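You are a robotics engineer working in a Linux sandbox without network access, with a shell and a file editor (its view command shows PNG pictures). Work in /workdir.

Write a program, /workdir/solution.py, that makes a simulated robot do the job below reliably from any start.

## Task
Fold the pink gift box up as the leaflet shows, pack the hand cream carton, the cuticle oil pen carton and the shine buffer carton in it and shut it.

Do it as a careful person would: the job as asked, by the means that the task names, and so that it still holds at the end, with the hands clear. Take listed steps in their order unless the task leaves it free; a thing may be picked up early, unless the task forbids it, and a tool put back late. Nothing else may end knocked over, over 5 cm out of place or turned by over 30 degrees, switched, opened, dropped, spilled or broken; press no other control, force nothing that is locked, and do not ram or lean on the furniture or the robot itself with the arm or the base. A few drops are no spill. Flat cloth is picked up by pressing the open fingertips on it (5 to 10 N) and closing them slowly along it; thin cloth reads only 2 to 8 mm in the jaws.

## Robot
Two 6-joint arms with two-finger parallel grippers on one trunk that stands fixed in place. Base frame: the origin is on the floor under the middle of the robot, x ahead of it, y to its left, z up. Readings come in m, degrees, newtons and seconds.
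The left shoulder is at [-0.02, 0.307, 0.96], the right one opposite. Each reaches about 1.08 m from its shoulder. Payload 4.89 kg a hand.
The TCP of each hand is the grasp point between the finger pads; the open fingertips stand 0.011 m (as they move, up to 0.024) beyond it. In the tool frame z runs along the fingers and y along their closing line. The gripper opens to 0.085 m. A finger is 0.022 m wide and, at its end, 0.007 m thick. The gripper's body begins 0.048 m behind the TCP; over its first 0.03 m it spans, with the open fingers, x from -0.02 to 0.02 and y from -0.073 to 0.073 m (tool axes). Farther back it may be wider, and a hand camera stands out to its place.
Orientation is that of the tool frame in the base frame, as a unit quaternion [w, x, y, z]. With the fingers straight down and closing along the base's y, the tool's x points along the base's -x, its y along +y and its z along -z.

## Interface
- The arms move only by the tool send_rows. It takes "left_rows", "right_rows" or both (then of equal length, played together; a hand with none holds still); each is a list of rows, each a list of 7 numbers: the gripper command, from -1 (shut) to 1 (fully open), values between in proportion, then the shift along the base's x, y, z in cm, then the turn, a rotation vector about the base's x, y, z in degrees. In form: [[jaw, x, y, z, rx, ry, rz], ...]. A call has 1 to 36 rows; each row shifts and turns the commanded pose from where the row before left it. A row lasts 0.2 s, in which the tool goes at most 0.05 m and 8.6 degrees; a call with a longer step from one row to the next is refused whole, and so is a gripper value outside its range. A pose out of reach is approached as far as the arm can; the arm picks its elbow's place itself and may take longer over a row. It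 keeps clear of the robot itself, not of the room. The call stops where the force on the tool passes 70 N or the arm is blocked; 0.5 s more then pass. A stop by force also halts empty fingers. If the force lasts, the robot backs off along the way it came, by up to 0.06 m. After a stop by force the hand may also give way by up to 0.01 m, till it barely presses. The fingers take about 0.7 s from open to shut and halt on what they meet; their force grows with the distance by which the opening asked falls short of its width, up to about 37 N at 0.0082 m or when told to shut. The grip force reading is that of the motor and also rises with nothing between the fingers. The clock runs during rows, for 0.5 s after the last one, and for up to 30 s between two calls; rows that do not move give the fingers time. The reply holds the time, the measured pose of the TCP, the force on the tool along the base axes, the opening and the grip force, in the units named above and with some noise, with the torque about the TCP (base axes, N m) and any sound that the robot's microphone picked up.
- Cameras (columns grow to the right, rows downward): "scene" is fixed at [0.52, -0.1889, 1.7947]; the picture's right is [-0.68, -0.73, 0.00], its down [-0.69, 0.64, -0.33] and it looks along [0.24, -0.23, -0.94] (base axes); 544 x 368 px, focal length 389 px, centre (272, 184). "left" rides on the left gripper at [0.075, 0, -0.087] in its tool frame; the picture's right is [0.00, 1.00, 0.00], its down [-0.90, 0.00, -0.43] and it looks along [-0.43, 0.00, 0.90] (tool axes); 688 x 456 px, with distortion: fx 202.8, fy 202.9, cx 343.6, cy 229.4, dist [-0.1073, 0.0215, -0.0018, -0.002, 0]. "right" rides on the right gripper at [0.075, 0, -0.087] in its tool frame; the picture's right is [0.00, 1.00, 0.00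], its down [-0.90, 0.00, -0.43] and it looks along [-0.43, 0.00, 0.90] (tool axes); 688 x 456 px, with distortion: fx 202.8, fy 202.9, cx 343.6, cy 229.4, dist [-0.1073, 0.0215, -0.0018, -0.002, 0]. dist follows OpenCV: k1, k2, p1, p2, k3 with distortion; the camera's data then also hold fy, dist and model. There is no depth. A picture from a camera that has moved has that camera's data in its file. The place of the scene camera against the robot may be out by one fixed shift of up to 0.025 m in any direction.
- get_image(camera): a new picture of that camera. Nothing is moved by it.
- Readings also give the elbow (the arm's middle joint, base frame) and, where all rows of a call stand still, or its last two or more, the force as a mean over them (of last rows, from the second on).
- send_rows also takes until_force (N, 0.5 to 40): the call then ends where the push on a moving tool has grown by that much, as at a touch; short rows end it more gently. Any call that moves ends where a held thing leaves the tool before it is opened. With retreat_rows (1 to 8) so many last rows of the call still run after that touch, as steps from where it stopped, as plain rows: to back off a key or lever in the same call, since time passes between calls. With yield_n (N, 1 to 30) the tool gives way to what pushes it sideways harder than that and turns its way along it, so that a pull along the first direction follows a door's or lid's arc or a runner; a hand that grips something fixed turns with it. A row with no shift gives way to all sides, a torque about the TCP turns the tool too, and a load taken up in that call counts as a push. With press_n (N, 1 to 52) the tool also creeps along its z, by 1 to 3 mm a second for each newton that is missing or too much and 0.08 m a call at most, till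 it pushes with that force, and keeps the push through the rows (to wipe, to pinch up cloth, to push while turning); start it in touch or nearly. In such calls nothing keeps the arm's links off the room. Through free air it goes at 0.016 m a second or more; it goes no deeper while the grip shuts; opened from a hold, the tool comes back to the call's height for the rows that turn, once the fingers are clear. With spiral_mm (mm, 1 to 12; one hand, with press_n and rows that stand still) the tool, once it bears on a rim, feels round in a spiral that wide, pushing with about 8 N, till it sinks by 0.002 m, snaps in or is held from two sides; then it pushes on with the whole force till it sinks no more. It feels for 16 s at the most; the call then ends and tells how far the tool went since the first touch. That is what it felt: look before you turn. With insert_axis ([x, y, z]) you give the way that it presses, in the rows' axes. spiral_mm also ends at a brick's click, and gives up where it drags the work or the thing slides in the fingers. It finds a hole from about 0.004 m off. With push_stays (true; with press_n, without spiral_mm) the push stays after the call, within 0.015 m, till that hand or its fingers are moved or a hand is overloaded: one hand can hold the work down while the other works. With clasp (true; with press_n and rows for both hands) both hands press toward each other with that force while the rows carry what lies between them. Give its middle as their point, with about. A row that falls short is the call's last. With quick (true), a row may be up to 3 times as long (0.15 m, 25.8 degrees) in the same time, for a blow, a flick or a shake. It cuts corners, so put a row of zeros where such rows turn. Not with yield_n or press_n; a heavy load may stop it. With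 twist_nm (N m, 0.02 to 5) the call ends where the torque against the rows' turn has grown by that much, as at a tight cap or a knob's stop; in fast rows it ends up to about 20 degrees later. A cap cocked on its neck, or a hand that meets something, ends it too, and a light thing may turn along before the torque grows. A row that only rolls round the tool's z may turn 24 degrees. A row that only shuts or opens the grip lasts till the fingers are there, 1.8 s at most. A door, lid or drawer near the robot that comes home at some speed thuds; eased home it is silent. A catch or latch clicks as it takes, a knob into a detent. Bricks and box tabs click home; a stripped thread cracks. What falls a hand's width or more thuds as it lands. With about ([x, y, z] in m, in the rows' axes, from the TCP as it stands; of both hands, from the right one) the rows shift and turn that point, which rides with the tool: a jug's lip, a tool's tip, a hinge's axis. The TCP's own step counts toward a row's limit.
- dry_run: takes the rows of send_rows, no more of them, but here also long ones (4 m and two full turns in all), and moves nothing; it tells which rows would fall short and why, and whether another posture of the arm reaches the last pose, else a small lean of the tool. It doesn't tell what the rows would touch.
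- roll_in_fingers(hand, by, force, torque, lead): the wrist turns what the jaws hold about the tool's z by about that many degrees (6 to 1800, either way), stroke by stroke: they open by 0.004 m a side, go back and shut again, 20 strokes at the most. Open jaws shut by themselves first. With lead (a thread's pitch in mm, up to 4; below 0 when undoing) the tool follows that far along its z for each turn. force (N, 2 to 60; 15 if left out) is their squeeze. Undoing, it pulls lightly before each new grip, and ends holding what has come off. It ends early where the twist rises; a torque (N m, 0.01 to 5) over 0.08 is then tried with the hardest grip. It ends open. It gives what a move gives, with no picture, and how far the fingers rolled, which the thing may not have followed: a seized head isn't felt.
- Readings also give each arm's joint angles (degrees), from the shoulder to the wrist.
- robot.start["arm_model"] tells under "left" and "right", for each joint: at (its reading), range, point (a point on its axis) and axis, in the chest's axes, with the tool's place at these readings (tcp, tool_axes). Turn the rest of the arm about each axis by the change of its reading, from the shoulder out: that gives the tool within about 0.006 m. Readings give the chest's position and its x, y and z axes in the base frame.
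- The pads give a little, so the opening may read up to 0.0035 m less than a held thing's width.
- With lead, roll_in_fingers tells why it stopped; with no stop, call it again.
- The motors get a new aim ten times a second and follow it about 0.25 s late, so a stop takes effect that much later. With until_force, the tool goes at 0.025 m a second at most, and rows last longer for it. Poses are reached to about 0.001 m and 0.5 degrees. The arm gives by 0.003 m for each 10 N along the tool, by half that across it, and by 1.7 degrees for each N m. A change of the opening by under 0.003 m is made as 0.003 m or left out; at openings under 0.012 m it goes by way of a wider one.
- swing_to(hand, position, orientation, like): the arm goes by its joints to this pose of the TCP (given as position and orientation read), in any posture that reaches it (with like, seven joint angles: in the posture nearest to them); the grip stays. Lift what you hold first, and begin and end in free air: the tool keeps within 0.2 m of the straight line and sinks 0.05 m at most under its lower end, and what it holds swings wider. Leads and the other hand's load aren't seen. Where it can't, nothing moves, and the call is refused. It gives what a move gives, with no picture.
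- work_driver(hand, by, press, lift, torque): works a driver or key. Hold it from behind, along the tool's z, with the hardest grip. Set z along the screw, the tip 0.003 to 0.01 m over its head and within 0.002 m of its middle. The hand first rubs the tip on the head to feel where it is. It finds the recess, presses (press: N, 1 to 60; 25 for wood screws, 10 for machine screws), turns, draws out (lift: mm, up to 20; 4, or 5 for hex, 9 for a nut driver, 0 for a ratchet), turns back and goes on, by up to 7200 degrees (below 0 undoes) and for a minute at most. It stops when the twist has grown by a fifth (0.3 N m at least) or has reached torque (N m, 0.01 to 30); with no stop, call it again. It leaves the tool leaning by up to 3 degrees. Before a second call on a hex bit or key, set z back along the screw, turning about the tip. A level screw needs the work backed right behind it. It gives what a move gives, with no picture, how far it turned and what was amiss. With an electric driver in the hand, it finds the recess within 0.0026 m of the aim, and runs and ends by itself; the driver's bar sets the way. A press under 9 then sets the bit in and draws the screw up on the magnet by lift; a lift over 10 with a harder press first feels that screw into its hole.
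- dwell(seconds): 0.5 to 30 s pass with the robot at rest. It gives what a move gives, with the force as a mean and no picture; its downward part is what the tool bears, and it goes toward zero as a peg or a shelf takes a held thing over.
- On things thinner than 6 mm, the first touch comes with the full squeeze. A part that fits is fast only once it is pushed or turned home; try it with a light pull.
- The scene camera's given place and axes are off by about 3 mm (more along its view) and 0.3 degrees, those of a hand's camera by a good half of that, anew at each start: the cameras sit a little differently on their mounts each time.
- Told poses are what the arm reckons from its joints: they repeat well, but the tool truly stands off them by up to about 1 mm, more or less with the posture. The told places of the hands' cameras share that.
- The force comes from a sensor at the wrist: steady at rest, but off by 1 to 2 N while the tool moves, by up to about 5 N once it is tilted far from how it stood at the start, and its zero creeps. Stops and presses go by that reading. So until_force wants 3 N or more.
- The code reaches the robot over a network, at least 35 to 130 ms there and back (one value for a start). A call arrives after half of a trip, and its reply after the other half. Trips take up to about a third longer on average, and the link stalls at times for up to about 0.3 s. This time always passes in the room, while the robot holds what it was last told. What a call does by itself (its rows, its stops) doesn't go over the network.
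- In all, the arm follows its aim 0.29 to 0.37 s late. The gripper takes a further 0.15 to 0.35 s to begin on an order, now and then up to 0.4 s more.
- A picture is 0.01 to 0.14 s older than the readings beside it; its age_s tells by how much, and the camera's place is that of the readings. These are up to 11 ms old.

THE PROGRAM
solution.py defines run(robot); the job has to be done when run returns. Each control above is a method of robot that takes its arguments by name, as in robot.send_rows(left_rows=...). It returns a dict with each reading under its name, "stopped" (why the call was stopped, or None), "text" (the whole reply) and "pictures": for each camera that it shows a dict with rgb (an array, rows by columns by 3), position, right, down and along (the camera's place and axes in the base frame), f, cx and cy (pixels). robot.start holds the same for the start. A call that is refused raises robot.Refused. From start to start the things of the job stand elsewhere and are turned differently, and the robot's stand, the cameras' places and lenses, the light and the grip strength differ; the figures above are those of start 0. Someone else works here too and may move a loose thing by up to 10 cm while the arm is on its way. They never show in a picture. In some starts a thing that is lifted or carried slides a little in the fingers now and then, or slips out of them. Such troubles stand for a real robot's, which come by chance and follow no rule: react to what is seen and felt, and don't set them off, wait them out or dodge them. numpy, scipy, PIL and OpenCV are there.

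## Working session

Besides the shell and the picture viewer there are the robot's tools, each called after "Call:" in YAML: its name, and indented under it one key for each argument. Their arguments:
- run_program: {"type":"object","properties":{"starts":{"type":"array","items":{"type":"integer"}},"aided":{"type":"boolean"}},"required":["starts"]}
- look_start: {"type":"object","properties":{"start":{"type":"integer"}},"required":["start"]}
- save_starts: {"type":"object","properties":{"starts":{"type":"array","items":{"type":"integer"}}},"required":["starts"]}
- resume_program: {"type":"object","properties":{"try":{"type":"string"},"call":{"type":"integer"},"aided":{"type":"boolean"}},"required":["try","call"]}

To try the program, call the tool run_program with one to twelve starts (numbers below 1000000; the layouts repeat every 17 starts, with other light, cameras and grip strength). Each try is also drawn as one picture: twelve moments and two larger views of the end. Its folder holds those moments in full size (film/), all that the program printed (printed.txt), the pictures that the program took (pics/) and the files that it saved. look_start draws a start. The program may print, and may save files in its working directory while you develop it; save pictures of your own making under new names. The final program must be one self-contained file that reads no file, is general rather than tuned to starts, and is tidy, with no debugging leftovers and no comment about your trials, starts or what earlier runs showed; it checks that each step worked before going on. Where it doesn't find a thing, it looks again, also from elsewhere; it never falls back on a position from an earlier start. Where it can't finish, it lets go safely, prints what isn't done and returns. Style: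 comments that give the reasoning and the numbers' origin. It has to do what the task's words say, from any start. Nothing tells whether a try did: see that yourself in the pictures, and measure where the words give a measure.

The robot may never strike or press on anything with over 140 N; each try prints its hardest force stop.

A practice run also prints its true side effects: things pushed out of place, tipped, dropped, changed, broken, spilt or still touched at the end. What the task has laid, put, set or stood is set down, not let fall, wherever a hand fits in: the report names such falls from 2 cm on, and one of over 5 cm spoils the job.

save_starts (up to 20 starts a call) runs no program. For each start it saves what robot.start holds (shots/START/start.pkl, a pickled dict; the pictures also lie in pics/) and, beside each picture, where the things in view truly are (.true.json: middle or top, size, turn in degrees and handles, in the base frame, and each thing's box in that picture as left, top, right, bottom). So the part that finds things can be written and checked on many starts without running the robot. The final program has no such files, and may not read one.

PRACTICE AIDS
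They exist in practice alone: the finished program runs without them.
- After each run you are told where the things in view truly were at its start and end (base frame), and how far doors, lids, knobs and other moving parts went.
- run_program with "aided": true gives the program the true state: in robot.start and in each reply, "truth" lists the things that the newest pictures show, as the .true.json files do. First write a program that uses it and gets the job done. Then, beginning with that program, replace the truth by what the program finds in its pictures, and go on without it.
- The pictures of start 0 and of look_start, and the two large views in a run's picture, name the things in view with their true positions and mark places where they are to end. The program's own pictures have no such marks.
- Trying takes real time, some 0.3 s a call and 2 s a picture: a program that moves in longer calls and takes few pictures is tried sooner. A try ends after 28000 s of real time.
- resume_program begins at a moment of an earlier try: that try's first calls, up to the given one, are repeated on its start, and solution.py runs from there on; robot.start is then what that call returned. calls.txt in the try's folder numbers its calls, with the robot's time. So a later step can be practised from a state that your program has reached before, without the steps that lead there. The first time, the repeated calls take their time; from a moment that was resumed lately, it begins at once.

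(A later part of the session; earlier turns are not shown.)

```bash
cd /workdir && cat src/f_job.py
```

```text
# ---------------------------------------------------------------------------------------------------------------
# The job
# ---------------------------------------------------------------------------------------------------------------

class Job:
    def __init__(self, robot):
        self.robot = robot
        self.hands = {side: Hand(robot, side) for side in SIDES}
        self.left, self.right = self.hands[-1], self.hands[1]
        self.scene_mount = np.zeros(6)
        self.board = self.station = self.box = None  # the station is where the box is folded
        self.angles = dict.fromkeys(PANELS, 0.0)
        self.overbend = {"back": 153.0, "front": 153.0}
        self.cartons = {}
        self.packed = {}  # name: the width that it takes up in the box
        self.carrier = None

    # ---- Moving in the box's frame ----

    def go(self, hand, *path, pace=40):
        hand.move(*map(self.box.pose, path), pace=pace)

    def at(self, hand):
        pose = hand.pose
        return Pose(self.box.local(pose.tip), self.box.axes.T @ pose.axes, pose.gap)

    def park(self, hand):
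        rest = self.station.pose(REST[hand.side])
        if np.linalg.norm(hand.pose.tip - rest.tip) > 5 or hand.gap:
            hand.move(rest)

    def pin(self, hand, pose, force=22):
        """Keeps the box still by pressing on it. 22 N give far more friction than a crease's few newtons need."""
        pose = pose.on(hand.side) if pose is WALL_PIN else pose
        if hand.duty is not None and np.allclose(hand.duty.tip, pose.tip):
            return
        self.release(hand)
        self.go(hand, pose.back(60) + 50 * Z, pose + 25 * Z)
        self.go(hand, pose + 3 * Z, pace=6)
        hand.duty = pose
        hand.press(-Z, force, 18, stay=True)

    def hold_front(self, hand):
        """Keeps the box still, and its front wall square, by pinching that wall."""
        if hand.duty is FRONT_GRIP:
            return
        self.release(self.hands[-hand.side])
        self.release(hand)
        pose = FRONT_GRIP.on(hand.side).opened(40)
        self.go(hand, pose + vec(hand.side * 90, -30, 130), pose + 70 * Z)
        self.go(hand, pose, pace=15)
        hand.duty = FRONT_GRIP
        hand.grip(0)
        self.angles["front"] = 90

    def release(self, hand):
        duty, hand.duty = hand.duty, None
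        if duty is FRONT_GRIP:
            hand.grip(40)
            self.go(hand, self.at(hand) + 70 * Z, self.at(hand) + vec(hand.side * 90, -30, 130), pace=20)
        elif duty is not None:
            self.go(hand, self.at(hand) + 12 * Z, pace=6)
            self.go(hand, self.at(hand).back(90), pace=20)
        self.park(hand)

    def free_hands(self):
        """After a mishap: sets down what is carried and draws the hands back the way that their fingers point."""
        for hand in sorted(self.hands.values(), key=lambda hand: hand.duty is not None):
            try:
                if hand is self.carrier and hand.holds():
                    lifted = self.at(hand) + max(0, 100 - self.at(hand).tip[2]) * Z
                    self.go(hand, lifted, Pose(vec(hand.side * 260, 10, 100), lifted.axes, hand.gap), pace=15)
                    self.set_down(hand, 105)
                elif hand.duty is None and self.at(hand).tip[2] < 200:
                    hand.grip(min(85, hand.gap + 8))
                    self.go(hand, self.at(hand).back(70), self.at(hand).back(70) + 80 * Z, pace=12)
                self.release(hand)
            except Trouble as trouble:
                print(f"While clearing the hands, {trouble}.")
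        self.carrier = None

    def achieve(self, what, step, check, done, tries=3):
        """Does a step and checks it, until it is done."""
        for _ in range(tries):
            if done():
                return
            try:
                step()
            except Trouble as trouble:
                print(f"Trying to {what}: {trouble}.")
                self.free_hands()
            check()
        if not done():
            raise Trouble(f"could not {what}")

    def bend(self, what, step, least, unsure):
        """Achieves that panels stay at the angles in `least` or beyond. `unsure` is as for look."""
        self.achieve(what, step, lambda: self.look(unsure), lambda: all(self.angles[p] >= least[p] for p in least))

    # ---- Looking ----

    def scene(self):
        return View(self.robot.get_image(camera="scene")["pictures"]["scene"], self.scene_mount)

    def more_views(self):
        """Views of the table, for as long as they are asked for: at last from other places, with the arms aside."""
        for attempt in range(3):
            idle = [hand for hand in self.hands.values() if hand.duty is None]
            for hand in idle if attempt else ():
                hand.move(hand.pose + vec(-50, -130 * hand.side, 0))
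            yield self.scene()
            yield from (hand.view() for hand in idle)

    def look(self, unsure):
        """Measures the box with the idle hands' cameras. `unsure`: by how much which panels' angles may be off."""
        idle = [hand for hand in self.hands.values() if hand.duty is None]
        for hand in idle:
            self.park(hand)
        views = [hand.view() for hand in idle]
        box, angles = fit_box(views, self.box, self.angles, unsure, 5)
        if np.linalg.norm(box.origin - self.box.origin) > 15 or pink_share(views, box, angles) < 0.82:
            # It is not as expected: it may have been moved by some 100 mm, or a panel may have sprung back.
            if not any(self.angles.values()):
                box = spot_blank(self.more_views()) or box
            box, angles = fit_box(views + [self.scene()], box, self.angles, {p: 2 * unsure[p] for p in unsure}, 40)
            box, angles = fit_box(views, box, angles, unsure, 5)
            if pink_share(views, box, angles) < 0.7:
                raise Trouble("the box is not to be made out")
        self.box, self.angles = box, angles

    def find(self, name):
        found = []
        for view in self.more_views():
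            found += filter(None, [spot_carton(name, [view], self.board)])
            if found and (found[-1].whole or len(found) > 2):
                break
        if not found:
            raise Trouble(f"the {name} is not to be seen")
        self.cartons[name] = min(found, key=lambda carton: carton.misfit)

    def survey(self):
        """Finds the blank, the board and the cartons, and learns how the cameras truly sit."""
        self.box = spot_blank(self.more_views())
        if self.box is None:
            raise Trouble("the flat box is not to be seen")
        scene = self.scene()
        rough = fit_board([scene], self.box.point(BALANCE * V))
        self.choose_station(rough)
        for hand in self.hands.values():
            self.park(hand)
        for hand in self.hands.values():
            self.calibrate(hand)
        self.choose_station(fit_board([hand.view() for hand in self.hands.values()], rough.origin))
        self.scene_mount[:3] = (self.board.origin - rough.origin) @ scene.axes
        self.look({})
        for name in CARTONS:
            self.find(name)

    def choose_station(self, board):
        """On the board's front edge, at y = -150 for the left arm's reach unless the left flap would overhang."""
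        u = max(board.local(vec(board.origin[0], -150, 0))[0], 200 - BOARD_U)
        x, y, _ = board.point(vec(u, -BOARD_V - FRONT_V - OVERHANG, 0))
        self.board, self.station = board, Frame(x, y, BOARD_Z + CARD / 2, board.yaw)

    def calibrate(self, hand):
        """A camera's told place puts the box up to 5 mm out; views with the hand turned three ways reveal that."""
        for _ in range(3):
            self.look({})
            views = []
            for pose in (Pose(vec(110, 30, 200), leaning(25, 0, -U)), None, Pose(vec(110, 30, 200), aim(-Z, U))):
                hand.move(self.station.pose(pose.on(hand.side) if pose else REST[hand.side]))
                views.append(hand.view())
            self.park(hand)
            mount = fit_mount(views, self.box)
            for view in views:
                view.remount(mount)
            blank, flat_angles = fit_box(views, self.box, {}, {}, 3)
            if all(pink_share([view], blank, flat_angles) > 0.88 for view in views):
                hand.mount = mount
                return

    # ---- Taking cartons ----

    def over_board(self, points):
        return (abs(self.board.local(points)[..., :2]) < vec(BOARD_U, BOARD_V)).all(-1)

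    def grasp_pose(self, hand, carton):
        # A carton that hangs over the board's edge slopes down to the table, so its middle is a little lower.
        on_board = self.over_board(carton.line())
        ground = BOARD_Z if on_board[3] else BOARD_Z - 3 if on_board.any() else TABLE_Z
        across = np.cross(Z, carton.along) * (carton.width / 2 + 20)
        if self.over_board(np.array([carton.middle + across, carton.middle - across])).any():
            ground = max(ground, BOARD_Z - 5)
        end = carton.along * (1 if carton.along @ (hand.shoulder - carton.middle) > 0 else -1)
        axes = aim(-cos(PITCH) * Z - sin(PITCH) * end, end)
        tips = vec(*carton.middle[:2], ground + GRIP_HEIGHT)
        poses = [Pose(tips, rot(end, roll) @ axes, carton.width - SQUEEZE) for roll in (0, 12, -12)]
        return next((pose for pose in poses if hand.reaches(pose + 90 * Z)), None)

    def draw_in(self, hand, carton):
        """Rakes a carton that is too far to grasp nearer, with the open fingertips of a hand that leans far back."""
        toward = unit((hand.shoulder - carton.middle) * vec(1, 1, 0))
        beyond = abs(carton.along @ toward) * carton.length / 2 + carton.width / 2 + 25
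        axes = aim(-cos(40) * Z - sin(40) * toward, Z)
        pose = Pose(vec(*(carton.middle - beyond * toward)[:2], BOARD_Z + 8), axes, 0)
        hand.move(pose + 150 * toward + 150 * Z, pose + 45 * Z)
        hand.feel(pose, force=5)
        hand.move(hand.pose + 120 * toward, pace=8)
        hand.move(hand.pose + 100 * toward + 150 * Z)

    def pick(self, name):
        """Takes a carton with the hand on its side and lifts it 35 mm. Gives that hand."""
        carton = self.cartons[name]
        hand = self.hands[1 if self.station.local(carton.middle)[0] > -60 else -1]
        self.park(hand)
        # It is looked at again on the way down, until it lies where the hand is aiming: it may have been moved.
        for height in (90, 50, 50, 50, 50):
            grasp = self.grasp_pose(hand, carton)
            if grasp is None:
                self.park(hand)
                self.draw_in(hand, carton)
                raise Trouble(f"the {name} was out of reach and had to be drawn nearer")
            wide = grasp.opened(carton.width + 16)
            if height == 90:
                hand.move(Pose(wide.tip + 0.25 * (hand.pose.tip - wide.tip) + 80 * Z, wide.axes, wide.gap))
            hand.move(wide + height * Z)
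            seen = spot_carton(name, [hand.view()], self.board, grasp.tip[2] + 4)
            if seen is None:
                raise Trouble(f"the {name} is no longer where it was")
            if not seen.whole and np.linalg.norm(seen.middle - carton.middle) < carton.length / 3:
                # Glare hides one end: what is seen tells only where it lies across its length.
                seen.middle += seen.along * (seen.along @ (carton.middle - seen.middle))
            settled = np.linalg.norm((seen.middle - carton.middle)[:2]) < 8 and abs(seen.along @ carton.along) > cos(8)
            carton = seen
            if settled and height == 50:
                break
        grasp = self.grasp_pose(hand, carton) or grasp
        wide = grasp.opened(carton.width + 16)
        hand.move(wide + 35 * Z)
        if hand.feel(wide, force=6) and hand.pose.tip[2] > wide.tip[2] + 3:
            raise Trouble(f"a finger met something on its way down to the {name}")
        # If nothing is met at its width, it lies on its narrow side.
        for width in (carton.width, carton.thick):
            hand.grip(width - SQUEEZE)
            if hand.holds():
                break
        self.carrier = hand
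        hand.move(hand.pose + 35 * Z, pace=8)
        if not hand.holds():
            raise Trouble(f"the {name} did not come up")
        return hand

    def set_down(self, hand, drop):
        hand.feel(hand.pose - drop * Z, force=4)
        hand.grip(hand.gap + 14)
        self.carrier = None
        hand.move(hand.pose + 60 * Z, pace=15)

    # ---- Getting the blank to the station ----

    def in_the_way(self, name):
        """The fingers pass low up to 330 mm beside the station, and 180 mm beside the lid's part of the blank."""
        u, v, _ = self.station.local(self.cartons[name].line()).T
        return ((abs(u) < 350) & (v < 120) | (abs(u) < 200) & (v < 320)).any()

    def put_aside(self, name):
        hand = self.pick(name)
        others = [carton.line() for other, carton in self.cartons.items() if other != name]

        def room(u, v):
            line = self.station.point(vec(u, v, 0) + np.linspace(-60, 60, 7)[:, None] * V)
            straddling = abs(abs(self.board.local(line[3])[0]) - BOARD_U) < 30
            return min(70, clearance(flat(self.box.local(line))).min(), 70 - 20 * straddling,
                       *[abs(flat(line)[:, None] - flat(other)).min() for other in others])

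        u, v = max([(hand.side * u, v) for u in (430, 490, 550, 610) for v in (20, 100)], key=lambda p: room(*p))
        spot = self.station.pose(Pose(vec(u, v, GRIP_HEIGHT + 35), leaning(PITCH, 270, -V), hand.gap))
        hand.move(spot, pace=25)
        ground = BOARD_Z if self.over_board(spot.tip) else TABLE_Z
        self.set_down(hand, spot.tip[2] - ground - GRIP_HEIGHT + 1)
        self.park(hand)

    def at_station(self):
        """The overhang has to be within 4 mm of its mark; sideways it matters little."""
        u, v, _ = self.station.local(self.box.origin)
        return abs(u) < 18 and abs(v) < 4 and abs(wrap(self.box.yaw - self.station.yaw)) < 2.5

    def push_blank(self):
        obstacles = np.concatenate([flat(carton.line()) for carton in self.cartons.values()])
        plan = plan_push(self.box, self.station, self.board, obstacles, self.hands)
        if plan is None:
            raise Trouble("no push is possible")
        hand, way, normal = plan
        # Only an upright finger pushes a 3 mm edge without riding up on it. Its foremost corner makes the contact.
        axes = self.station.axes @ aim(-Z, -V)
        corner = axes @ (np.sign(normal @ axes) * vec(PAD_WIDTH / 2, PAD_THICK, 0))
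        path = [Pose(point - corner + 0.5 * Z, axes) for point in way]
        before = path[0] - 10 * normal
        hand.move(before + 35 * Z)
        # The idle hand sees whether the blank was moved while this one came.
        watcher = self.hands[-hand.side].view()
        if np.linalg.norm(fit_box([watcher], self.box, {}, {}, 10)[0].origin - self.box.origin) < 10:
< truncated lines 305-335 >
...+ 3 * Z, pace=1)
        self.go(self.left, LEVER + 50 * Z, pace=15)
        self.left.duty = None
        self.press_floor()
        self.swing(self.right, hook_back, 7, 75, 22)
        self.angles["back"] = 33
        self.go(self.right, self.at(self.right) + 50 * U, pace=15)
        self.go(self.right, self.at(self.right) + vec(40, 0, 100))

    def press_floor(self):
        """35 N, for the front wall is going to be lifted with a push of up to 15 N along the board."""
        self.pin(self.left, FLOOR_PIN, 35)

    def start_front(self):
        """A fingertip's side, pressed on the wall's overhanging edge, lifts it by friction."""
        self.press_floor()
        hand = self.right
        low = Pose(vec(40, FRONT_V - 17, -6.5), aim(-Z, -V))
        self.go(hand, low + vec(90, -20, 120), low + 50 * Z)
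        self.go(hand, low, pace=10)
        if not hand.feel(self.box.pose(low + 13 * V), force=3, pace=0.5):
            raise Trouble("the front wall's edge was not felt")
        edge = Pose(self.at(hand).tip, low.axes)

        def lifted(a):
            return edge - (FRONT_V + FLOOR_V) * vec(0, 1 - cos(a), sin(a))

        hand.press(self.box.axes @ V, 11, 4, [self.box.pose(lifted(a)) for a in span(2, 40, 2)])
        self.go(hand, lifted(75) - 8 * Z, pace=8)
        self.go(hand, lifted(40) - 4 * Z, lifted(20) - 10 * V, pace=8)
        self.angles["front"] = 36
        self.go(hand, self.at(hand) + vec(60, -20, 110))

    def next_overbend(self, wall):
        """153 degrees leave a wall at about 86. If it stands short after that, it is bent further by what is missing."""
        if self.angles[wall] > 55:
            self.overbend[wall] = min(168, self.overbend[wall] + (87 - self.angles[wall]) / 0.6)
        return self.overbend[wall]

    def set_back(self):
        self.pin(self.left, FLAP_PIN)
        hand, start = self.right, self.angles["back"] - 15
        self.go(hand, hook_back(start) + vec(90, 0, 70), hook_back(start) + 45 * U)
        self.swing(hand, hook_back, start, 130, 68, overbend_back(self.next_overbend("back")), hold=12)
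        self.angles["back"] = 86
        self.go(hand, self.at(hand) + 100 * U, pace=19)

    def set_front(self):
        self.pin(self.left, FLAP_PIN)
        hand, start = self.right, self.angles["front"] - 12
        self.go(hand, poke_front(start) + vec(120, -45, 150), poke_front(start) + vec(0, -45, 60),
                poke_front(start) - 30 * V)
        self.swing(hand, poke_front, start, self.next_overbend("front"), 68, hold=12)
        self.angles["front"] = 86
        self.go(hand, self.at(hand) - 30 * V, pace=15)
        self.go(hand, self.at(hand) + vec(120, -15, 120))

    def fold_ears(self, hand):
        self.hold_front(self.hands[-hand.side])
        for wall in ("back", "front"):
            ear = f"{hand.name} {wall} ear"
            if self.angles[ear] > 50:
                continue
            path = [pose.on(hand.side) for pose in ear_sweep(wall, self.angles[wall])]
            aside = hand.side * 55 * U if wall == "back" else 45 * Z
            self.go(hand, path[0] + 1.5 * aside + 50 * Z, path[0] + aside, path[0], pace=25)
            self.go(hand, *path, *path[:7:-1], pace=12)
            self.angles[ear] = 84
            self.go(hand, self.at(hand).back(70), pace=20)

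    def raise_side(self, hand):
        """Lifts a side flap upright. While it lies flat, the other hand tips the box to let the finger under it."""
        holder, angle = self.hands[-hand.side], self.angles[f"{hand.name} outer"]
        self.hold_front(holder)
        path = [lift_side(a).on(hand.side) for a in span(max(7, angle - 15), 90, 7)]
        held = self.at(holder)
        if angle < 22:
            self.go(holder, held + vec(0, 2, 19), held + vec(0, 7, 38), pace=8)
        self.go(hand, path[0] + vec(hand.side * 60, 0, 50), path[0] + hand.side * 40 * U)
        self.go(hand, path[0], pace=10)
        if angle < 22:
            self.go(holder, held + vec(0, 2, 19), held, pace=8)
        self.go(hand, *path, pace=12)

    def start_side(self, hand):
        self.raise_side(hand)
        self.go(hand, *[lift_side(a).on(hand.side) for a in span(90, 30, 7)], pace=10)
        self.angles[f"{hand.name} outer"] = 40
        self.go(hand, self.at(hand) + hand.side * 50 * U, self.at(hand) + vec(hand.side * 70, 0, 80))

    def right_back(self, hand):
        """The back wall stays anywhere from 75 to 86 degrees; leaning out, its ear would block the side wall's top."""
        path = [nudge_back(a).on(hand.side) for a in span(62, 98, 6)]
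        via = path[0].back(60) + vec(hand.side * 70, -10, 30)
        self.go(hand, via, path[0].back(60), path[0])
        self.go(hand, *path, pace=10)
        self.go(hand, *path[:1:-1], pace=6)
        self.angles["back"] = 86
        self.go(hand, self.at(hand).back(60), via)
        self.park(hand)

    def lock_side(self, hand):
        """Rolls a side flap over the ears and presses its tabs into the floor."""
        self.hold_front(self.hands[-hand.side])
        if self.angles[f"{SIDES[-hand.side]} inner"] < 45:
            self.right_back(hand)
        self.raise_side(hand)
        self.go(hand, *[pose.on(hand.side) for pose in roll_over()], pace=8)
        path = [self.box.pose(pose.on(hand.side)) for pose in roll_down()]
        # In four parts, for a call also ends when the card, which counts as held, moves between the fingers.
        for i in range(0, len(path), 3):
            hand.feel(*path[i:i + 3], force=25, pace=4)
        if self.at(hand).tip[2] > HEIGHT - 15:
            raise Trouble("the fingers did not get down astride the side wall")
        hand.grip(0)
        # The tabs click home at about 35 N; pressing on beyond that would crush the wall's top.
        for force in (30, 37, 44, 52):
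            hand.press(-Z, force, 12, stay=True)
            if hand.reply.get("heard") == "click":
                break
        self.go(hand, self.at(hand) + 3 * Z, pace=10)
        hand.grip(24)
        self.go(hand, self.at(hand) + 70 * Z, pace=10)
        self.angles.update({f"{hand.name} {part}": 90 for part in ("outer", "top", "inner", "front ear", "back ear")})
        self.angles["back"] = 90

    def fold_wing(self, hand):
        self.release(hand)
        self.pin(self.hands[-hand.side], WALL_PIN)
        path = [wing_sweep(a).on(hand.side) for a in span(-8, 172, 10)]
        self.go(hand, path[0] + vec(hand.side * 70, -60, 50), path[0] + vec(hand.side * 50, 12, 10), path[0] + 12 * V)
        self.go(hand, *path, pace=8)
        hand.wait(1.5)  # leaves it a few degrees past square, so that it enters inside the side wall
        self.go(hand, *path[:7:-1], pace=5)
        self.angles[f"{hand.name} wing"] = 95
        self.go(hand, self.at(hand).back(50), pace=15)

    def fold_tuck(self):
        """The same move bends the lid back to about -30 degrees, which makes room for packing."""
        self.pin(self.left, WALL_PIN)
        hand, start = self.right, (self.angles["lid"], self.angles["tuck"])
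        self.go(hand, pinch_tuck(*start).opened(30).back(60) + 30 * Z, pinch_tuck(*start).opened(30).back(50))
        self.go(hand, pinch_tuck(*start).opened(30), pace=15)
        hand.grip(0)
        bends = np.r_[np.linspace(start, (-66, 112), 16), np.linspace((-66, 112), (-31, 58), 8)]
        self.go(hand, *[pinch_tuck(*bend) for bend in bends], pace=8)
        hand.grip(25)
        self.angles.update(lid=-31, tuck=58)
        self.go(hand, self.at(hand).back(50), pace=15)
        self.release(self.left)

    def fold(self):
        """The leaflet's steps 2 to 6."""
        self.bend("lift the back wall", self.start_back, {"back": 18}, {"back": 15, "lid": 3})
        self.bend("lift the front wall", self.start_front, {"front": 22}, {"front": 20, "back": 2})
        self.bend("set the back wall", self.set_back, {"back": 80}, {"back": 10, "lid": 2, "front": 3})
        self.bend("set the front wall", self.set_front, {"front": 78}, {"front": 10, "back": 2})
        self.release(self.left)
        self.look({"front": 3, "back": 3})
        for hand in (self.left, self.right):
            ears = [f"{hand.name} {wall} ear" for wall in ("back", "front")]
            self.bend(f"fold the {hand.name} ears in", lambda: self.fold_ears(hand), dict.fromkeys(ears, 50),
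                      {**dict.fromkeys(ears, 30), "back": 8})
        for hand in (self.right, self.left):
            self.bend(f"raise the {hand.name} outer wall", lambda: self.start_side(hand), {f"{hand.name} outer": 22},
                      {f"{hand.name} outer": 15, f"{hand.name} top": 3, "back": 8})
        for hand in (self.left, self.right):
            outer, top, inner = (f"{hand.name} {part}" for part in ("outer", "top", "inner"))
            self.bend(f"lock the {hand.name} wall", lambda: self.lock_side(hand), {outer: 78, top: 65},
                      {outer: 20, top: 15, inner: 15, "back": 3, "lid": 3})
        self.release(self.left)
        self.look({"lid": 3})
        for hand in (self.left, self.right):
            wing = f"{hand.name} wing"
            self.bend(f"fold the {wing}", lambda: self.fold_wing(hand), {wing: 50}, {wing: 30, "lid": 4})
        self.achieve("fold the tuck flap", self.fold_tuck, lambda: self.look({"lid": 12, "tuck": 20}),
                     lambda: self.angles["tuck"] > 35 and self.angles["lid"] < -20)

    # ---- Packing ----

    def put_in(self, name):
        """Lowers a carton in front of those that are in already, as deep as the gripper fits between the walls."""
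        hand = self.pick(name)
        width = 1000 * hand.reading("finger_gap") + 1
        v = min(-2, FLOOR_V - 7 - sum(self.packed.values()) - width / 2)
        # The linkage clears the rim with the tips 20 mm up in the middle and 26 mm up near the front wall,
        # which leaves the carton 9 to 15 mm to go.
        end = over_box(v, np.interp(v, [-25, -8], [26, 20]), hand.gap).on(hand.side)
        height = GRIP_HEIGHT + 35 if abs(self.at(hand).tip[0]) > 200 else 100
        self.go(hand, Pose(vec(*self.at(hand).tip[:2], height), self.at(hand).axes, hand.gap),
                Pose(vec(hand.side * 240, -20, height), leaning(PITCH, 270, -V), hand.gap), pace=25)
        self.go(hand, Pose(vec(hand.side * 190, -40, 100), end.axes, hand.gap), pace=25)
        # It may have slid along between the fingers; the box is only 39 mm longer than the longest carton.
        seen = spot_carton(name, [hand.view()], self.board, hand.pose.tip[2] + 4)
        if seen and seen.whole:
            end -= np.clip(self.box.local(seen.middle)[0] - self.at(hand).tip[0], -25, 25) * U
        above = [Pose(vec(end.tip[0], min(v, -8) - 12, 100), end.axes, hand.gap),
                 Pose(vec(end.tip[0], min(v, -8), 80), end.axes, hand.gap)]
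        self.go(hand, *above, pace=20)
        if not hand.holds():
            raise Trouble(f"the {name} slipped out")
        hand.feel(self.box.pose(end + 25 * Z), self.box.pose(end), force=5)
        if self.at(hand).tip[2] > 45:
            raise Trouble(f"the {name} caught on the box")
        hand.grip(width + 4)
        self.carrier = None
        self.go(hand, self.at(hand) + 22 * Z, pace=6)
        self.go(hand, *[pose.opened(hand.gap) for pose in above[::-1]], pace=15)
        self.packed[name] = width
        if hand is self.left:
            self.park(hand)

    def check_packed(self, name):
        """Looks into the box, and pushes the carton to the back if others are still to come."""
        hand = self.right
        self.go(hand, PEEK + vec(60, -30, 20), PEEK)
        carton = spot_carton(name, [hand.view()], self.board)
        u, v, _ = self.box.local(carton.middle) if carton else vec(FLOOR_U, 0, 0)
        if abs(u) > WING_U or abs(v) > FLOOR_V:
            self.packed.pop(name, None)
        else:
            width = self.packed.setdefault(name, carton.width)
            face = v - width / 2 - abs(carton.along @ self.box.axes[:, 1]) * 30
            goal, u = FLOOR_V - 2.5 - sum(self.packed.values()), np.clip(u, -10, 10)
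            # Beyond 26 mm from the middle there is no room for the fingers between the carton and the front wall.
            if len(self.packed) < len(CARTONS) and -22 < face < goal - 2:
                path = [shove(u, at) for at in span(face - 4, goal, 5)]
                self.go(hand, path[0] + 70 * Z)
                if not hand.feel(self.box.pose(path[0]), force=5):
                    hand.feel(*map(self.box.pose, path), force=6)
                self.go(hand, shove(u, min(goal - 6, 0)) + 15 * Z, shove(u, -15) + 70 * Z, pace=12)
        self.go(hand, PEEK + vec(60, -30, 20))
        self.look({"lid": 3})

    def pack(self):
        for name in CARTONS:
            def step():
                self.find(name)
                self.put_in(name)

            self.achieve(f"pack the {name}", step, lambda: self.check_packed(name), lambda: name in self.packed, 5)

    # ---- Shutting ----

    def lower_lid(self):
        """Bent to 80 degrees, the lid stays at about 40, where the open hand can span it and its flap."""
        self.pin(self.left, WALL_PIN)
        hand, start = self.right, self.angles["lid"] - 12
        self.go(hand, pull_lid(start) + vec(70, 0, 110), pull_lid(start) + 90 * Z)
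        self.go(hand, pull_lid(start), pace=15)
        self.go(hand, *map(pull_lid, np.r_[span(start, 80, 6), span(80, 10, 6)]), pace=8)
        self.angles["lid"] = 40
        self.go(hand, self.at(hand) + 70 * Z, pace=15)

    def tuck_in(self):
        """The flap has to be bent past 106 degrees to get in behind the front wall. Then the lid is pressed home."""
        self.pin(self.left, WALL_PIN)
        hand = self.right
        path = [wrap_corner(50, tuck) for tuck in span(40, 113, 8)] + [wrap_corner(a, 113) for a in span(53, 65, 3)]
        path += [push_lid(a) for a in span(66, 86, 2)]
        self.go(hand, path[0] + vec(60, 0, 120), path[0] + 70 * Z)
        self.go(hand, path[0], pace=8)
        self.go(hand, *path, pace=5)
        hand.press(-Z, 10, 14)
        self.angles.update(lid=90, tuck=90)
        self.go(hand, self.at(hand) + 20 * Z, pace=4)
        self.go(hand, self.at(hand) + vec(40, 0, 90))
        self.release(self.left)

    def shut(self):
        self.bend("lower the lid", self.lower_lid, {"lid": 26}, {"lid": 15, "tuck": 8})
        self.bend("shut the lid", self.tuck_in, {"lid": 84}, {"lid": 20, "tuck": 15})


def run(robot):
    job = Job(robot)
    stages = [("find the things", job.survey), ("lay the blank ready", job.prepare), ("fold the box", job.fold),
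              ("pack the cartons", job.pack), ("shut the lid", job.shut)]
    for i, (_, stage) in enumerate(stages):
        try:
            stage()
        except Trouble as trouble:
            if job.station:
                job.free_hands()
            print(f"Stopped: {trouble}. Not done: {', '.join(what for what, _ in stages[i:])}.")
            return
    print("The box is folded, packed and shut.")
```

```bash
cd /workdir && sed -n 300,345p src/f_job.py; cat dev/mock.py; cat dev/check.py
```

```text
        before = path[0] - 10 * normal
        hand.move(before + 35 * Z)
        # The idle hand sees whether the blank was moved while this one came.
        watcher = self.hands[-hand.side].view()
        if np.linalg.norm(fit_box([watcher], self.box, {}, {}, 10)[0].origin - self.box.origin) < 10:
            if not hand.feel(before + 2 * Z, force=5):
                hand.move(before, *path, pace=10)
                hand.move(path[-1] - 4 * unit(way[-1] - way[-2]) + 8 * Z, pace=10)
        hand.move(hand.pose + 60 * Z)

    def prepare(self):
        for name in CARTONS:
            self.achieve(f"move the {name} aside", lambda: self.put_aside(name), lambda: self.find(name),
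                         lambda: not self.in_the_way(name), 5)
        self.look({})
        self.achieve("push the blank to the board's edge", self.push_blank, lambda: self.look({}), self.at_station, 20)

    # ---- Folding ----

    def swing(self, hand, poser, start, top, end, then=(), hold=0):
        """Takes a panel from `start` to `top` and on along `then`, and lets it back gently: a snap undoes the fold."""
        self.go(hand, *map(poser, span(start, top, 7)), *then, pace=14)
        if hold:
            hand.wait(hold)
        self.go(hand, *then[::-1], *map(poser, span(top, end, 7)), pace=14)

    def start_back(self):
        """The left hand tips the blank over the board's edge, so that the right one gets under its far end."""
        self.release(self.left)
        if not self.at_station():
            self.achieve("push the blank back", self.push_blank, lambda: self.look({}), self.at_station, 10)
        self.pin(self.left, LEVER, 7)
        under = hook_back(7)
        self.go(self.right, under + vec(110, 0, 90), under + 70 * U)
        self.go(self.right, under, pace=15)
        self.go(self.left, LEVER + 3 * Z, pace=1)
        self.go(self.left, LEVER + 50 * Z, pace=15)
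        self.left.duty = None
        self.press_floor()
        self.swing(self.right, hook_back, 7, 75, 22)
        self.angles["back"] = 33
        self.go(self.right, self.at(self.right) + 50 * U, pace=15)
        self.go(self.right, self.at(self.right) + vec(40, 0, 100))

    def press_floor(self):
        """35 N, for the front wall is going to be lifted with a push of up to 15 N along the board."""
# offline run of the motion code: reports clearances of free moves (pace>=20), hand-hand gaps, reach
exec(open('/workdir/dev/check.py').read())
import traceback
for _f in ('motion', 'fold'): exec(compile(open('/workdir/dev/%s.py' % _f).read(), _f, 'exec'))
def st(*a, **k): pass
def sc(*a, **k): pass
class Mock:
    def __init__(s, F):
        s.start = {k: v for k, v in pickle.load(open('/workdir/shots/10/start.pkl', 'rb')).items() if k != 'pictures'}; s.start['stopped'] = None
        s.r = dict(s.start); s.q = {'left': None, 'right': None}; s.F = F; s.J = None; s.lim = 5
    def local(s, h, p, R, gap):
        return Pose(s.F.local(p + R[:, 2] * tip_depth(gap)), s.F.axes.T @ R, gap)
    def get(s, h):
        w, x, y, z = s.r[h + '_orientation']
        return np.array(s.r[h + '_position']) * 1000, Rotation.from_quat([x, y, z, w]).as_matrix(), s.r[h + '_finger_gap'] * 1000
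    def send_rows(s, left_rows=None, right_rows=None, **o):
        fr = sys._getframe(); pace = 0; where = []
        while fr:
            if fr.f_code.co_name == 'move': pace = fr.f_locals['pace']
            if fr.f_code.co_filename == 'fold' and fr.f_code.co_name != 'go': where.append('%s:%d' % (fr.f_code.co_name, fr.f_lineno))
            fr = fr.f_back
        for h, rows in (('left', left_rows), ('right', right_rows)):
            if not rows: continue
            if 'until_force' in o: rows = rows[:max(1, len(rows) // 2)]
            p, R, gap = s.get(h); other = s.local(h, *s.get('left' if h == 'right' else 'right')); w = (99,); hh = (99,); lo = (99,); e = 0; el = 180; w2 = 90; j6 = 0
            for r in rows:
                assert np.linalg.norm(r[1:4]) <= 5 and np.linalg.norm(r[4:]) <= 8.6
                n = 1 + int(np.linalg.norm(r[1:4]) * 10 / 8)
                for k in range(n):
                    p = p + np.array(r[1:4]) * 10 / n; R = Rotation.from_rotvec(np.radians(r[4:]) / n).as_matrix() @ R; gap = (r[0] + 1) * 42.5
                    P = s.local(h, p, R, gap)
                    if pace >= 20: w = min(w, clear(P, s.J.angles))
                hh = min(hh, hands(P, other)); lo = min(lo, low(P))
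                s.q[h], er = ik(h, Pose(p + R[:, 2] * tip_depth(gap), R, gap), s.q[h]); e = max(e, er); el = min(el, abs(s.q[h][3])); w2 = min(w2, abs(s.q[h][5])); j6 = max(j6, abs(s.q[h][6]))
            x, y, z, ww = Rotation.from_matrix(R).as_quat()
            s.r.update({h + '_position': p / 1000, h + '_orientation': [ww, x, y, z], h + '_finger_gap': gap / 1000})
            msg = [('box', w)] * int(w[0] < s.lim) + [('hands', hh)] * int(hh[0] < 20) + [('low', lo)] * int(lo[0] < 6) + [('ik', round(e))] * int(e > 1) + [('elbow', round(el))] * int(el < 25) + [('wrist2', round(w2))] * int(w2 < 20) + [('j6', round(j6))] * int(j6 > 165)
            if msg: print(h[0].upper(), '<'.join(where), str(msg).replace('np.float64', '').replace("'", '').replace('(', '').replace(')', ''))
        return dict(s.r, stopped='touch' if 'until_force' in o else None)
def job(x=735, y=-200, yaw=-90, **angles):
    m = Mock(Frame(x, y, 759.5, yaw)); J = Job(m); m.J = J; J.box = m.F; J.angles = {k.replace('_', ' '): v for k, v in angles.items()}
    J.left.grip(0); J.right.grip(0); J.go(J.left, J.rest(J.left), pace=19); J.go(J.right, J.rest(J.right), pace=19); return J
import pickle, sys
exec(open('/workdir/dev/core.py').read())
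def seg_box(a, b, hx, ht):
    a, b = vec(0, *a), vec(0, *b); z = unit(b - a); x = vec(1, 0, 0)
    return ((a + b) / 2, np.column_stack([x, np.cross(z, x), z]), vec(hx, ht, np.linalg.norm(b - a) / 2 + ht * 0.6))
def abox(x0, x1, y0, y1, z0, z1):
    return (vec(x0 + x1, y0 + y1, z0 + z1) / 2, np.eye(3), abs(vec(x1 - x0, y1 - y0, z1 - z0)) / 2)
def hand_boxes(gap):
    h, t = gap / 2, tip_depth(gap); B = {}
    drv = np.array([np.interp(gap, [0, 42, 85], [56, 65, 66]), np.interp(gap, [0, 42, 85], [-64, -76, -89])])
    for s in (1, -1):
        B['pad%d' % s] = abox(-11, 11, s * h, s * (h + 7.2), t - 37.5, t)
        B['foll%d' % s] = abox(-8, 8, s * (h + 7), s * (h + 12), t - 40, t - 6)
        B['knuck%d' % s] = seg_box((s * (h + 8), t - 44), (s * (h + 26), t - 49), 13.5, 6)
        B['coup%d' % s] = seg_box((s * (h + 26), t - 49), (s * drv[0], drv[1]), 13.5, 6)
        B['link%d' % s] = seg_box((s * (h + 8), t - 46), (s * 13, -82), 19.5, 5.5)
        B['drv%d' % s] = seg_box((s * 30, -85), (s * drv[0], drv[1]), 12, 7)
    B['palm'] = abox(-15, 15, -22, 22, -95, -48); B['palm2'] = abox(-20, 20, -42, 42, -95, -70)
    B['cam'] = abox(64, 98, -20, 20, -117, -80); B['arm'] = abox(37, 66, -8, 8, -127, -103); B['block'] = abox(-56, -32, -20, 20, -125, -80)
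    for k in range(2):
        Rk = rot(Z, 45 * k); B['base%d' % k] = (vec(0, 0, -131), Rk, vec(37.5, 17, 39)); B['base%d' % (k + 2)] = (vec(0, 0, -131), Rk, vec(17, 37.5, 39))
        B['wrist%d' % k] = (vec(0, 0, -235), Rk, vec(42, 19, 65)); B['wrist%d' % (k + 2)] = (vec(0, 0, -235), Rk, vec(19, 42, 65))
    return B
def sdf(pose, P, skip=()):
    q = (P - pose.tcp) @ pose.axes; best = (1e9, None, None)
    for n, (c, R, h) in hand_boxes(pose.gap).items():
        if n.rstrip('-0123') in skip: continue
        d = abs((q - c) @ R) - h; d = np.linalg.norm(np.maximum(d, 0), axis=1) + np.minimum(d.max(1), 0)
        i = d.argmin()
        if d[i] < best[0]: best = (d[i], n, i)
    return best
def hand_points(pose):
    g = np.array(np.meshgrid(*[np.linspace(-1, 1, 4)] * 3)).reshape(3, -1).T; N = []; P = []
    for n, (c, R, h) in hand_boxes(pose.gap).items(): P.append(c + (g * h) @ R.T); N += [n] * len(g)
    return pose.tcp + np.vstack(P) @ pose.axes.T, N
_S = {}
for n, (_, _, _, o) in PANELS.items():
    o = np.array(o, float); pts = []
    for a, b in zip(o, np.roll(o, -1, 0)): pts += list(np.linspace(a, b, int(np.linalg.norm(b - a) / 2) + 2))
    for u in np.arange(o[:, 0].min(), o[:, 0].max(), 4):
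        for v in np.arange(o[:, 1].min(), o[:, 1].max(), 4):
            if cv2.pointPolygonTest(o.astype(np.float32), (float(u), float(v)), False) > 0: pts.append((u, v))
    _S[n] = np.c_[np.array(pts), np.zeros(len(pts))]
def box_points(angles, only=None, but=()):
    T = placed(angles); P = []; N = []
    for n, s in _S.items():
        if n in but or (only and n not in only): continue
        P.append(s @ T[n][0].T + T[n][1]); N += [n] * len(s)
    return np.vstack(P), N
def clear(pose, angles, skip=(), but=(), only=None):
    P, N = box_points(angles, only, but); d, part, i = sdf(pose, P, skip)
    return round(d - 1.5, 1), part, N[i]
def low(pose):
    P, N = hand_points(pose); m = np.array([not n.startswith(('pad', 'foll')) for n in N]); i = np.where(m)[0][P[m, 2].argmin()]
    return round(P[i, 2] + 1.5, 1), N[i]
def hands(a, b):
    P, N = hand_points(b); d, part, i = sdf(a, P); return round(d, 1), part, N[i]
def report(tag, seq, skip=('pad',), other=None):
    """seq: list of (pose, angles)"""
    w = min(((clear(p, a, skip), i) for i, (p, a) in enumerate(seq)), key=lambda x: x[0][0])
    w2 = min(((clear(p, a), i) for i, (p, a) in enumerate(seq)), key=lambda x: x[0][0])
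    s = '%s: body %s@%d all %s@%d low %s' % (tag, w[0], w[1], w2[0], w2[1], min(low(p) for p, a in seq))
    if other is not None: s += ' hands %s' % (min(hands(p, other) for p, a in seq),)
    print(s.replace('np.float64', '').replace("'", ''))
MODEL = pickle.load(open('/workdir/shots/10/start.pkl', 'rb'))['arm_model']
def fk(h, q):
    m = MODEL[h]; p = np.array(m['tcp']); R = np.array(m['tool_axes']).T
    for j in (6, 5, 4, 3, 1, 0):
        r = rot(m['axis'][j], q[j] - m['at'][j]); c = np.array(m['point'][j]); p = c + r @ (p - c); R = r @ R
    return (p + [0, 0, 0.96]) * 1000, R
def ik(h, pose, q0=None):
    m = MODEL[h]; q0 = np.array(m['at'] if q0 is None else q0, float); J = [0, 1, 3, 4, 5, 6]
    def f(x):
        q = q0.copy(); q[J] = x; p, R = fk(h, q)
        return np.r_[p - pose.tcp, 200 * Rotation.from_matrix(R @ pose.axes.T).as_rotvec()]
    lo, hi = np.array(m['range'])[J].T
    r = least_squares(f, np.clip(q0[J], lo + 1e-3, hi - 1e-3), bounds=(lo, hi)); q = q0.copy(); q[J] = r.x
    return q, np.linalg.norm(r.fun)
def reachable(h, poses, F=Frame(734, -230, 759.5, -90)):
    q = None; out = []
    for p in poses:
        q, e = ik(h, F.pose(p), q); out.append((e, q))
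    Q = np.array([o[1] for o in out])
    print('   ik', h, 'err %.1f' % max(o[0] for o in out), 'min', Q.min(0).round()[[0, 1, 3, 4, 5, 6]], 'max', Q.max(0).round()[[0, 1, 3, 4, 5, 6]])
```

```bash
cd /workdir && cat dev/dbg2.py; cat dev/mont.py; ls shots/10 shots/10/pics; ls runs | tail -3
```

```text
SHORT = {'front wall':'F','back wall':'B','lid':'LID','tuck flap':'T','left front ear':'lfe','right front ear':'rfe','left back ear':'lbe','right back ear':'rbe',
 'left outer wall':'lo','left wall top':'lt','left inner wall':'li','right outer wall':'ro','right wall top':'rt','right inner wall':'ri','left lid wing':'lw','right lid wing':'rw'}
LONG = {'F':'front','B':'back','LID':'lid','T':'tuck','lfe':'left front ear','rfe':'right front ear','lbe':'left back ear','rbe':'right back ear','lo':'left outer','lt':'left top','li':'left inner','ro':'right outer','rt':'right top','ri':'right inner','lw':'left wing','rw':'right wing'}
def truth(r): return {t['name']: t for t in r.get('truth', [])}
def true_angles(r):
    T = truth(r); return {LONG[k]: T['pink gift box ' + n]['now'] for n, k in SHORT.items() if 'pink gift box ' + n in T}
def true_frame(r):
    b = truth(r)['pink gift box']; return Frame(b['centre'][0] * 1000, b['centre'][1] * 1000, 759.5, b['yaw'])
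_last = {}
def st(tag, rig, full=False):
    r = rig.reply; T = truth(r); out = []
    b = T.get('pink gift box')
    if b:
        s = '%d,%d,%d/%g t%s' % (*[round(1000 * x) for x in b['centre']], b['yaw'], b['tilt'])
        if s != _last.get('box') or full: out.append(s); _last['box'] = s
    for n, k in SHORT.items():
        t = T.get('pink gift box ' + n)
        if t and (abs(t['now'] - _last.get(k, 0)) > 1 or (full and abs(t['now']) > 1)): out.append('%s=%.0f' % (k, t['now'])); _last[k] = t['now']
    f = lambda h: ','.join('%.0f' % x for x in r[h + '_force'])
    snd = [l for l in r['text'].split('\n') if 'sound' in l.lower() or 'click' in l.lower() or 'thud' in l.lower()] if 'text' in r else []
    print(tag, 'L' + f('left'), 'R' + f('right'), ' '.join(out), r.get('stopped') or '', *snd)
np.set_printoptions(suppress=True, precision=1, linewidth=200)
def sc(tag, rig, cam='scene', full=False):
    r = rig.robot.get_image(camera=cam); keep = rig.reply; rig.reply = dict(keep, truth=r['truth'], text='', stopped=None); st(tag, rig, full); rig.reply = keep; return r

class Spy:
    """prints reply lines that are not plain readings"""
    def __init__(s, r): s.r = r; s.start = r.start; s.Refused = r.Refused
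    def __getattr__(s, n):
        def call(**k):
            out = getattr(s.r, n)(**k)
            if n != 'get_image':
                for l in out.get('text', '').split('\n'):
                    if l and not l.startswith(('t:', 'left_', 'right_', 'chest', 'left joints', 'right joints', 'stopped in row')): print('  >>', l[:160])
                if out.get('heard'): print('  >> heard', out['heard'])
            return out
        return call
import sys,glob,cv2,numpy as np,os
# mont.py RUN [cols] [scale] names...
run=sorted(glob.glob('/workdir/runs/%s*'%sys.argv[1]))[-1] if sys.argv[1]!='-' else sorted(glob.glob('/workdir/runs/*'))[-1]
cols=int(sys.argv[2]); sc=float(sys.argv[3])
fs=[]
for p in sys.argv[4:]:
    if ':' in p:
        p,a,b=p.split(':'); l=[f for f in sorted(glob.glob(run+'/pics/'+p+'.png')) if not os.path.basename(f).startswith('000')]; fs+=l[int(a or 0):int(b) if b else None]
    else: fs+=sorted(glob.glob(run+'/pics/'+p+'.png'))+sorted(glob.glob(run+'/'+p+'.png'))
ims=[]
for f in fs:
    im=cv2.imread(f)
    if os.environ.get('ROT') and 'scene' not in f: im=cv2.rotate(im,cv2.ROTATE_180)
    if os.environ.get('CROP') and 'scene' in f:
        x0,y0,x1,y1=map(int,os.environ['CROP'].split(',')); im=im[y0:y1,x0:x1]
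    im=cv2.resize(im,(int(688*sc),int(456*sc)),interpolation=cv2.INTER_CUBIC if sc>=0.8 else cv2.INTER_AREA)
    cv2.putText(im,os.path.basename(f)[:-4],(4,16),0,0.5,(0,255,255),1); ims.append(im)
while len(ims)%cols: ims.append(ims[0]*0)
cv2.imwrite('/tmp/a.png',np.vstack([np.hstack(ims[i:i+cols]) for i in range(0,len(ims),cols)])); print(run,len(fs))
shots/10:
pics
start.pkl

shots/10/pics:
000_left.json
000_left.png
000_left.true.json
000_right.json
000_right.png
000_right.true.json
000_scene.json
000_scene.png
000_scene.true.json
032_start10
033_start10
034_start10
```

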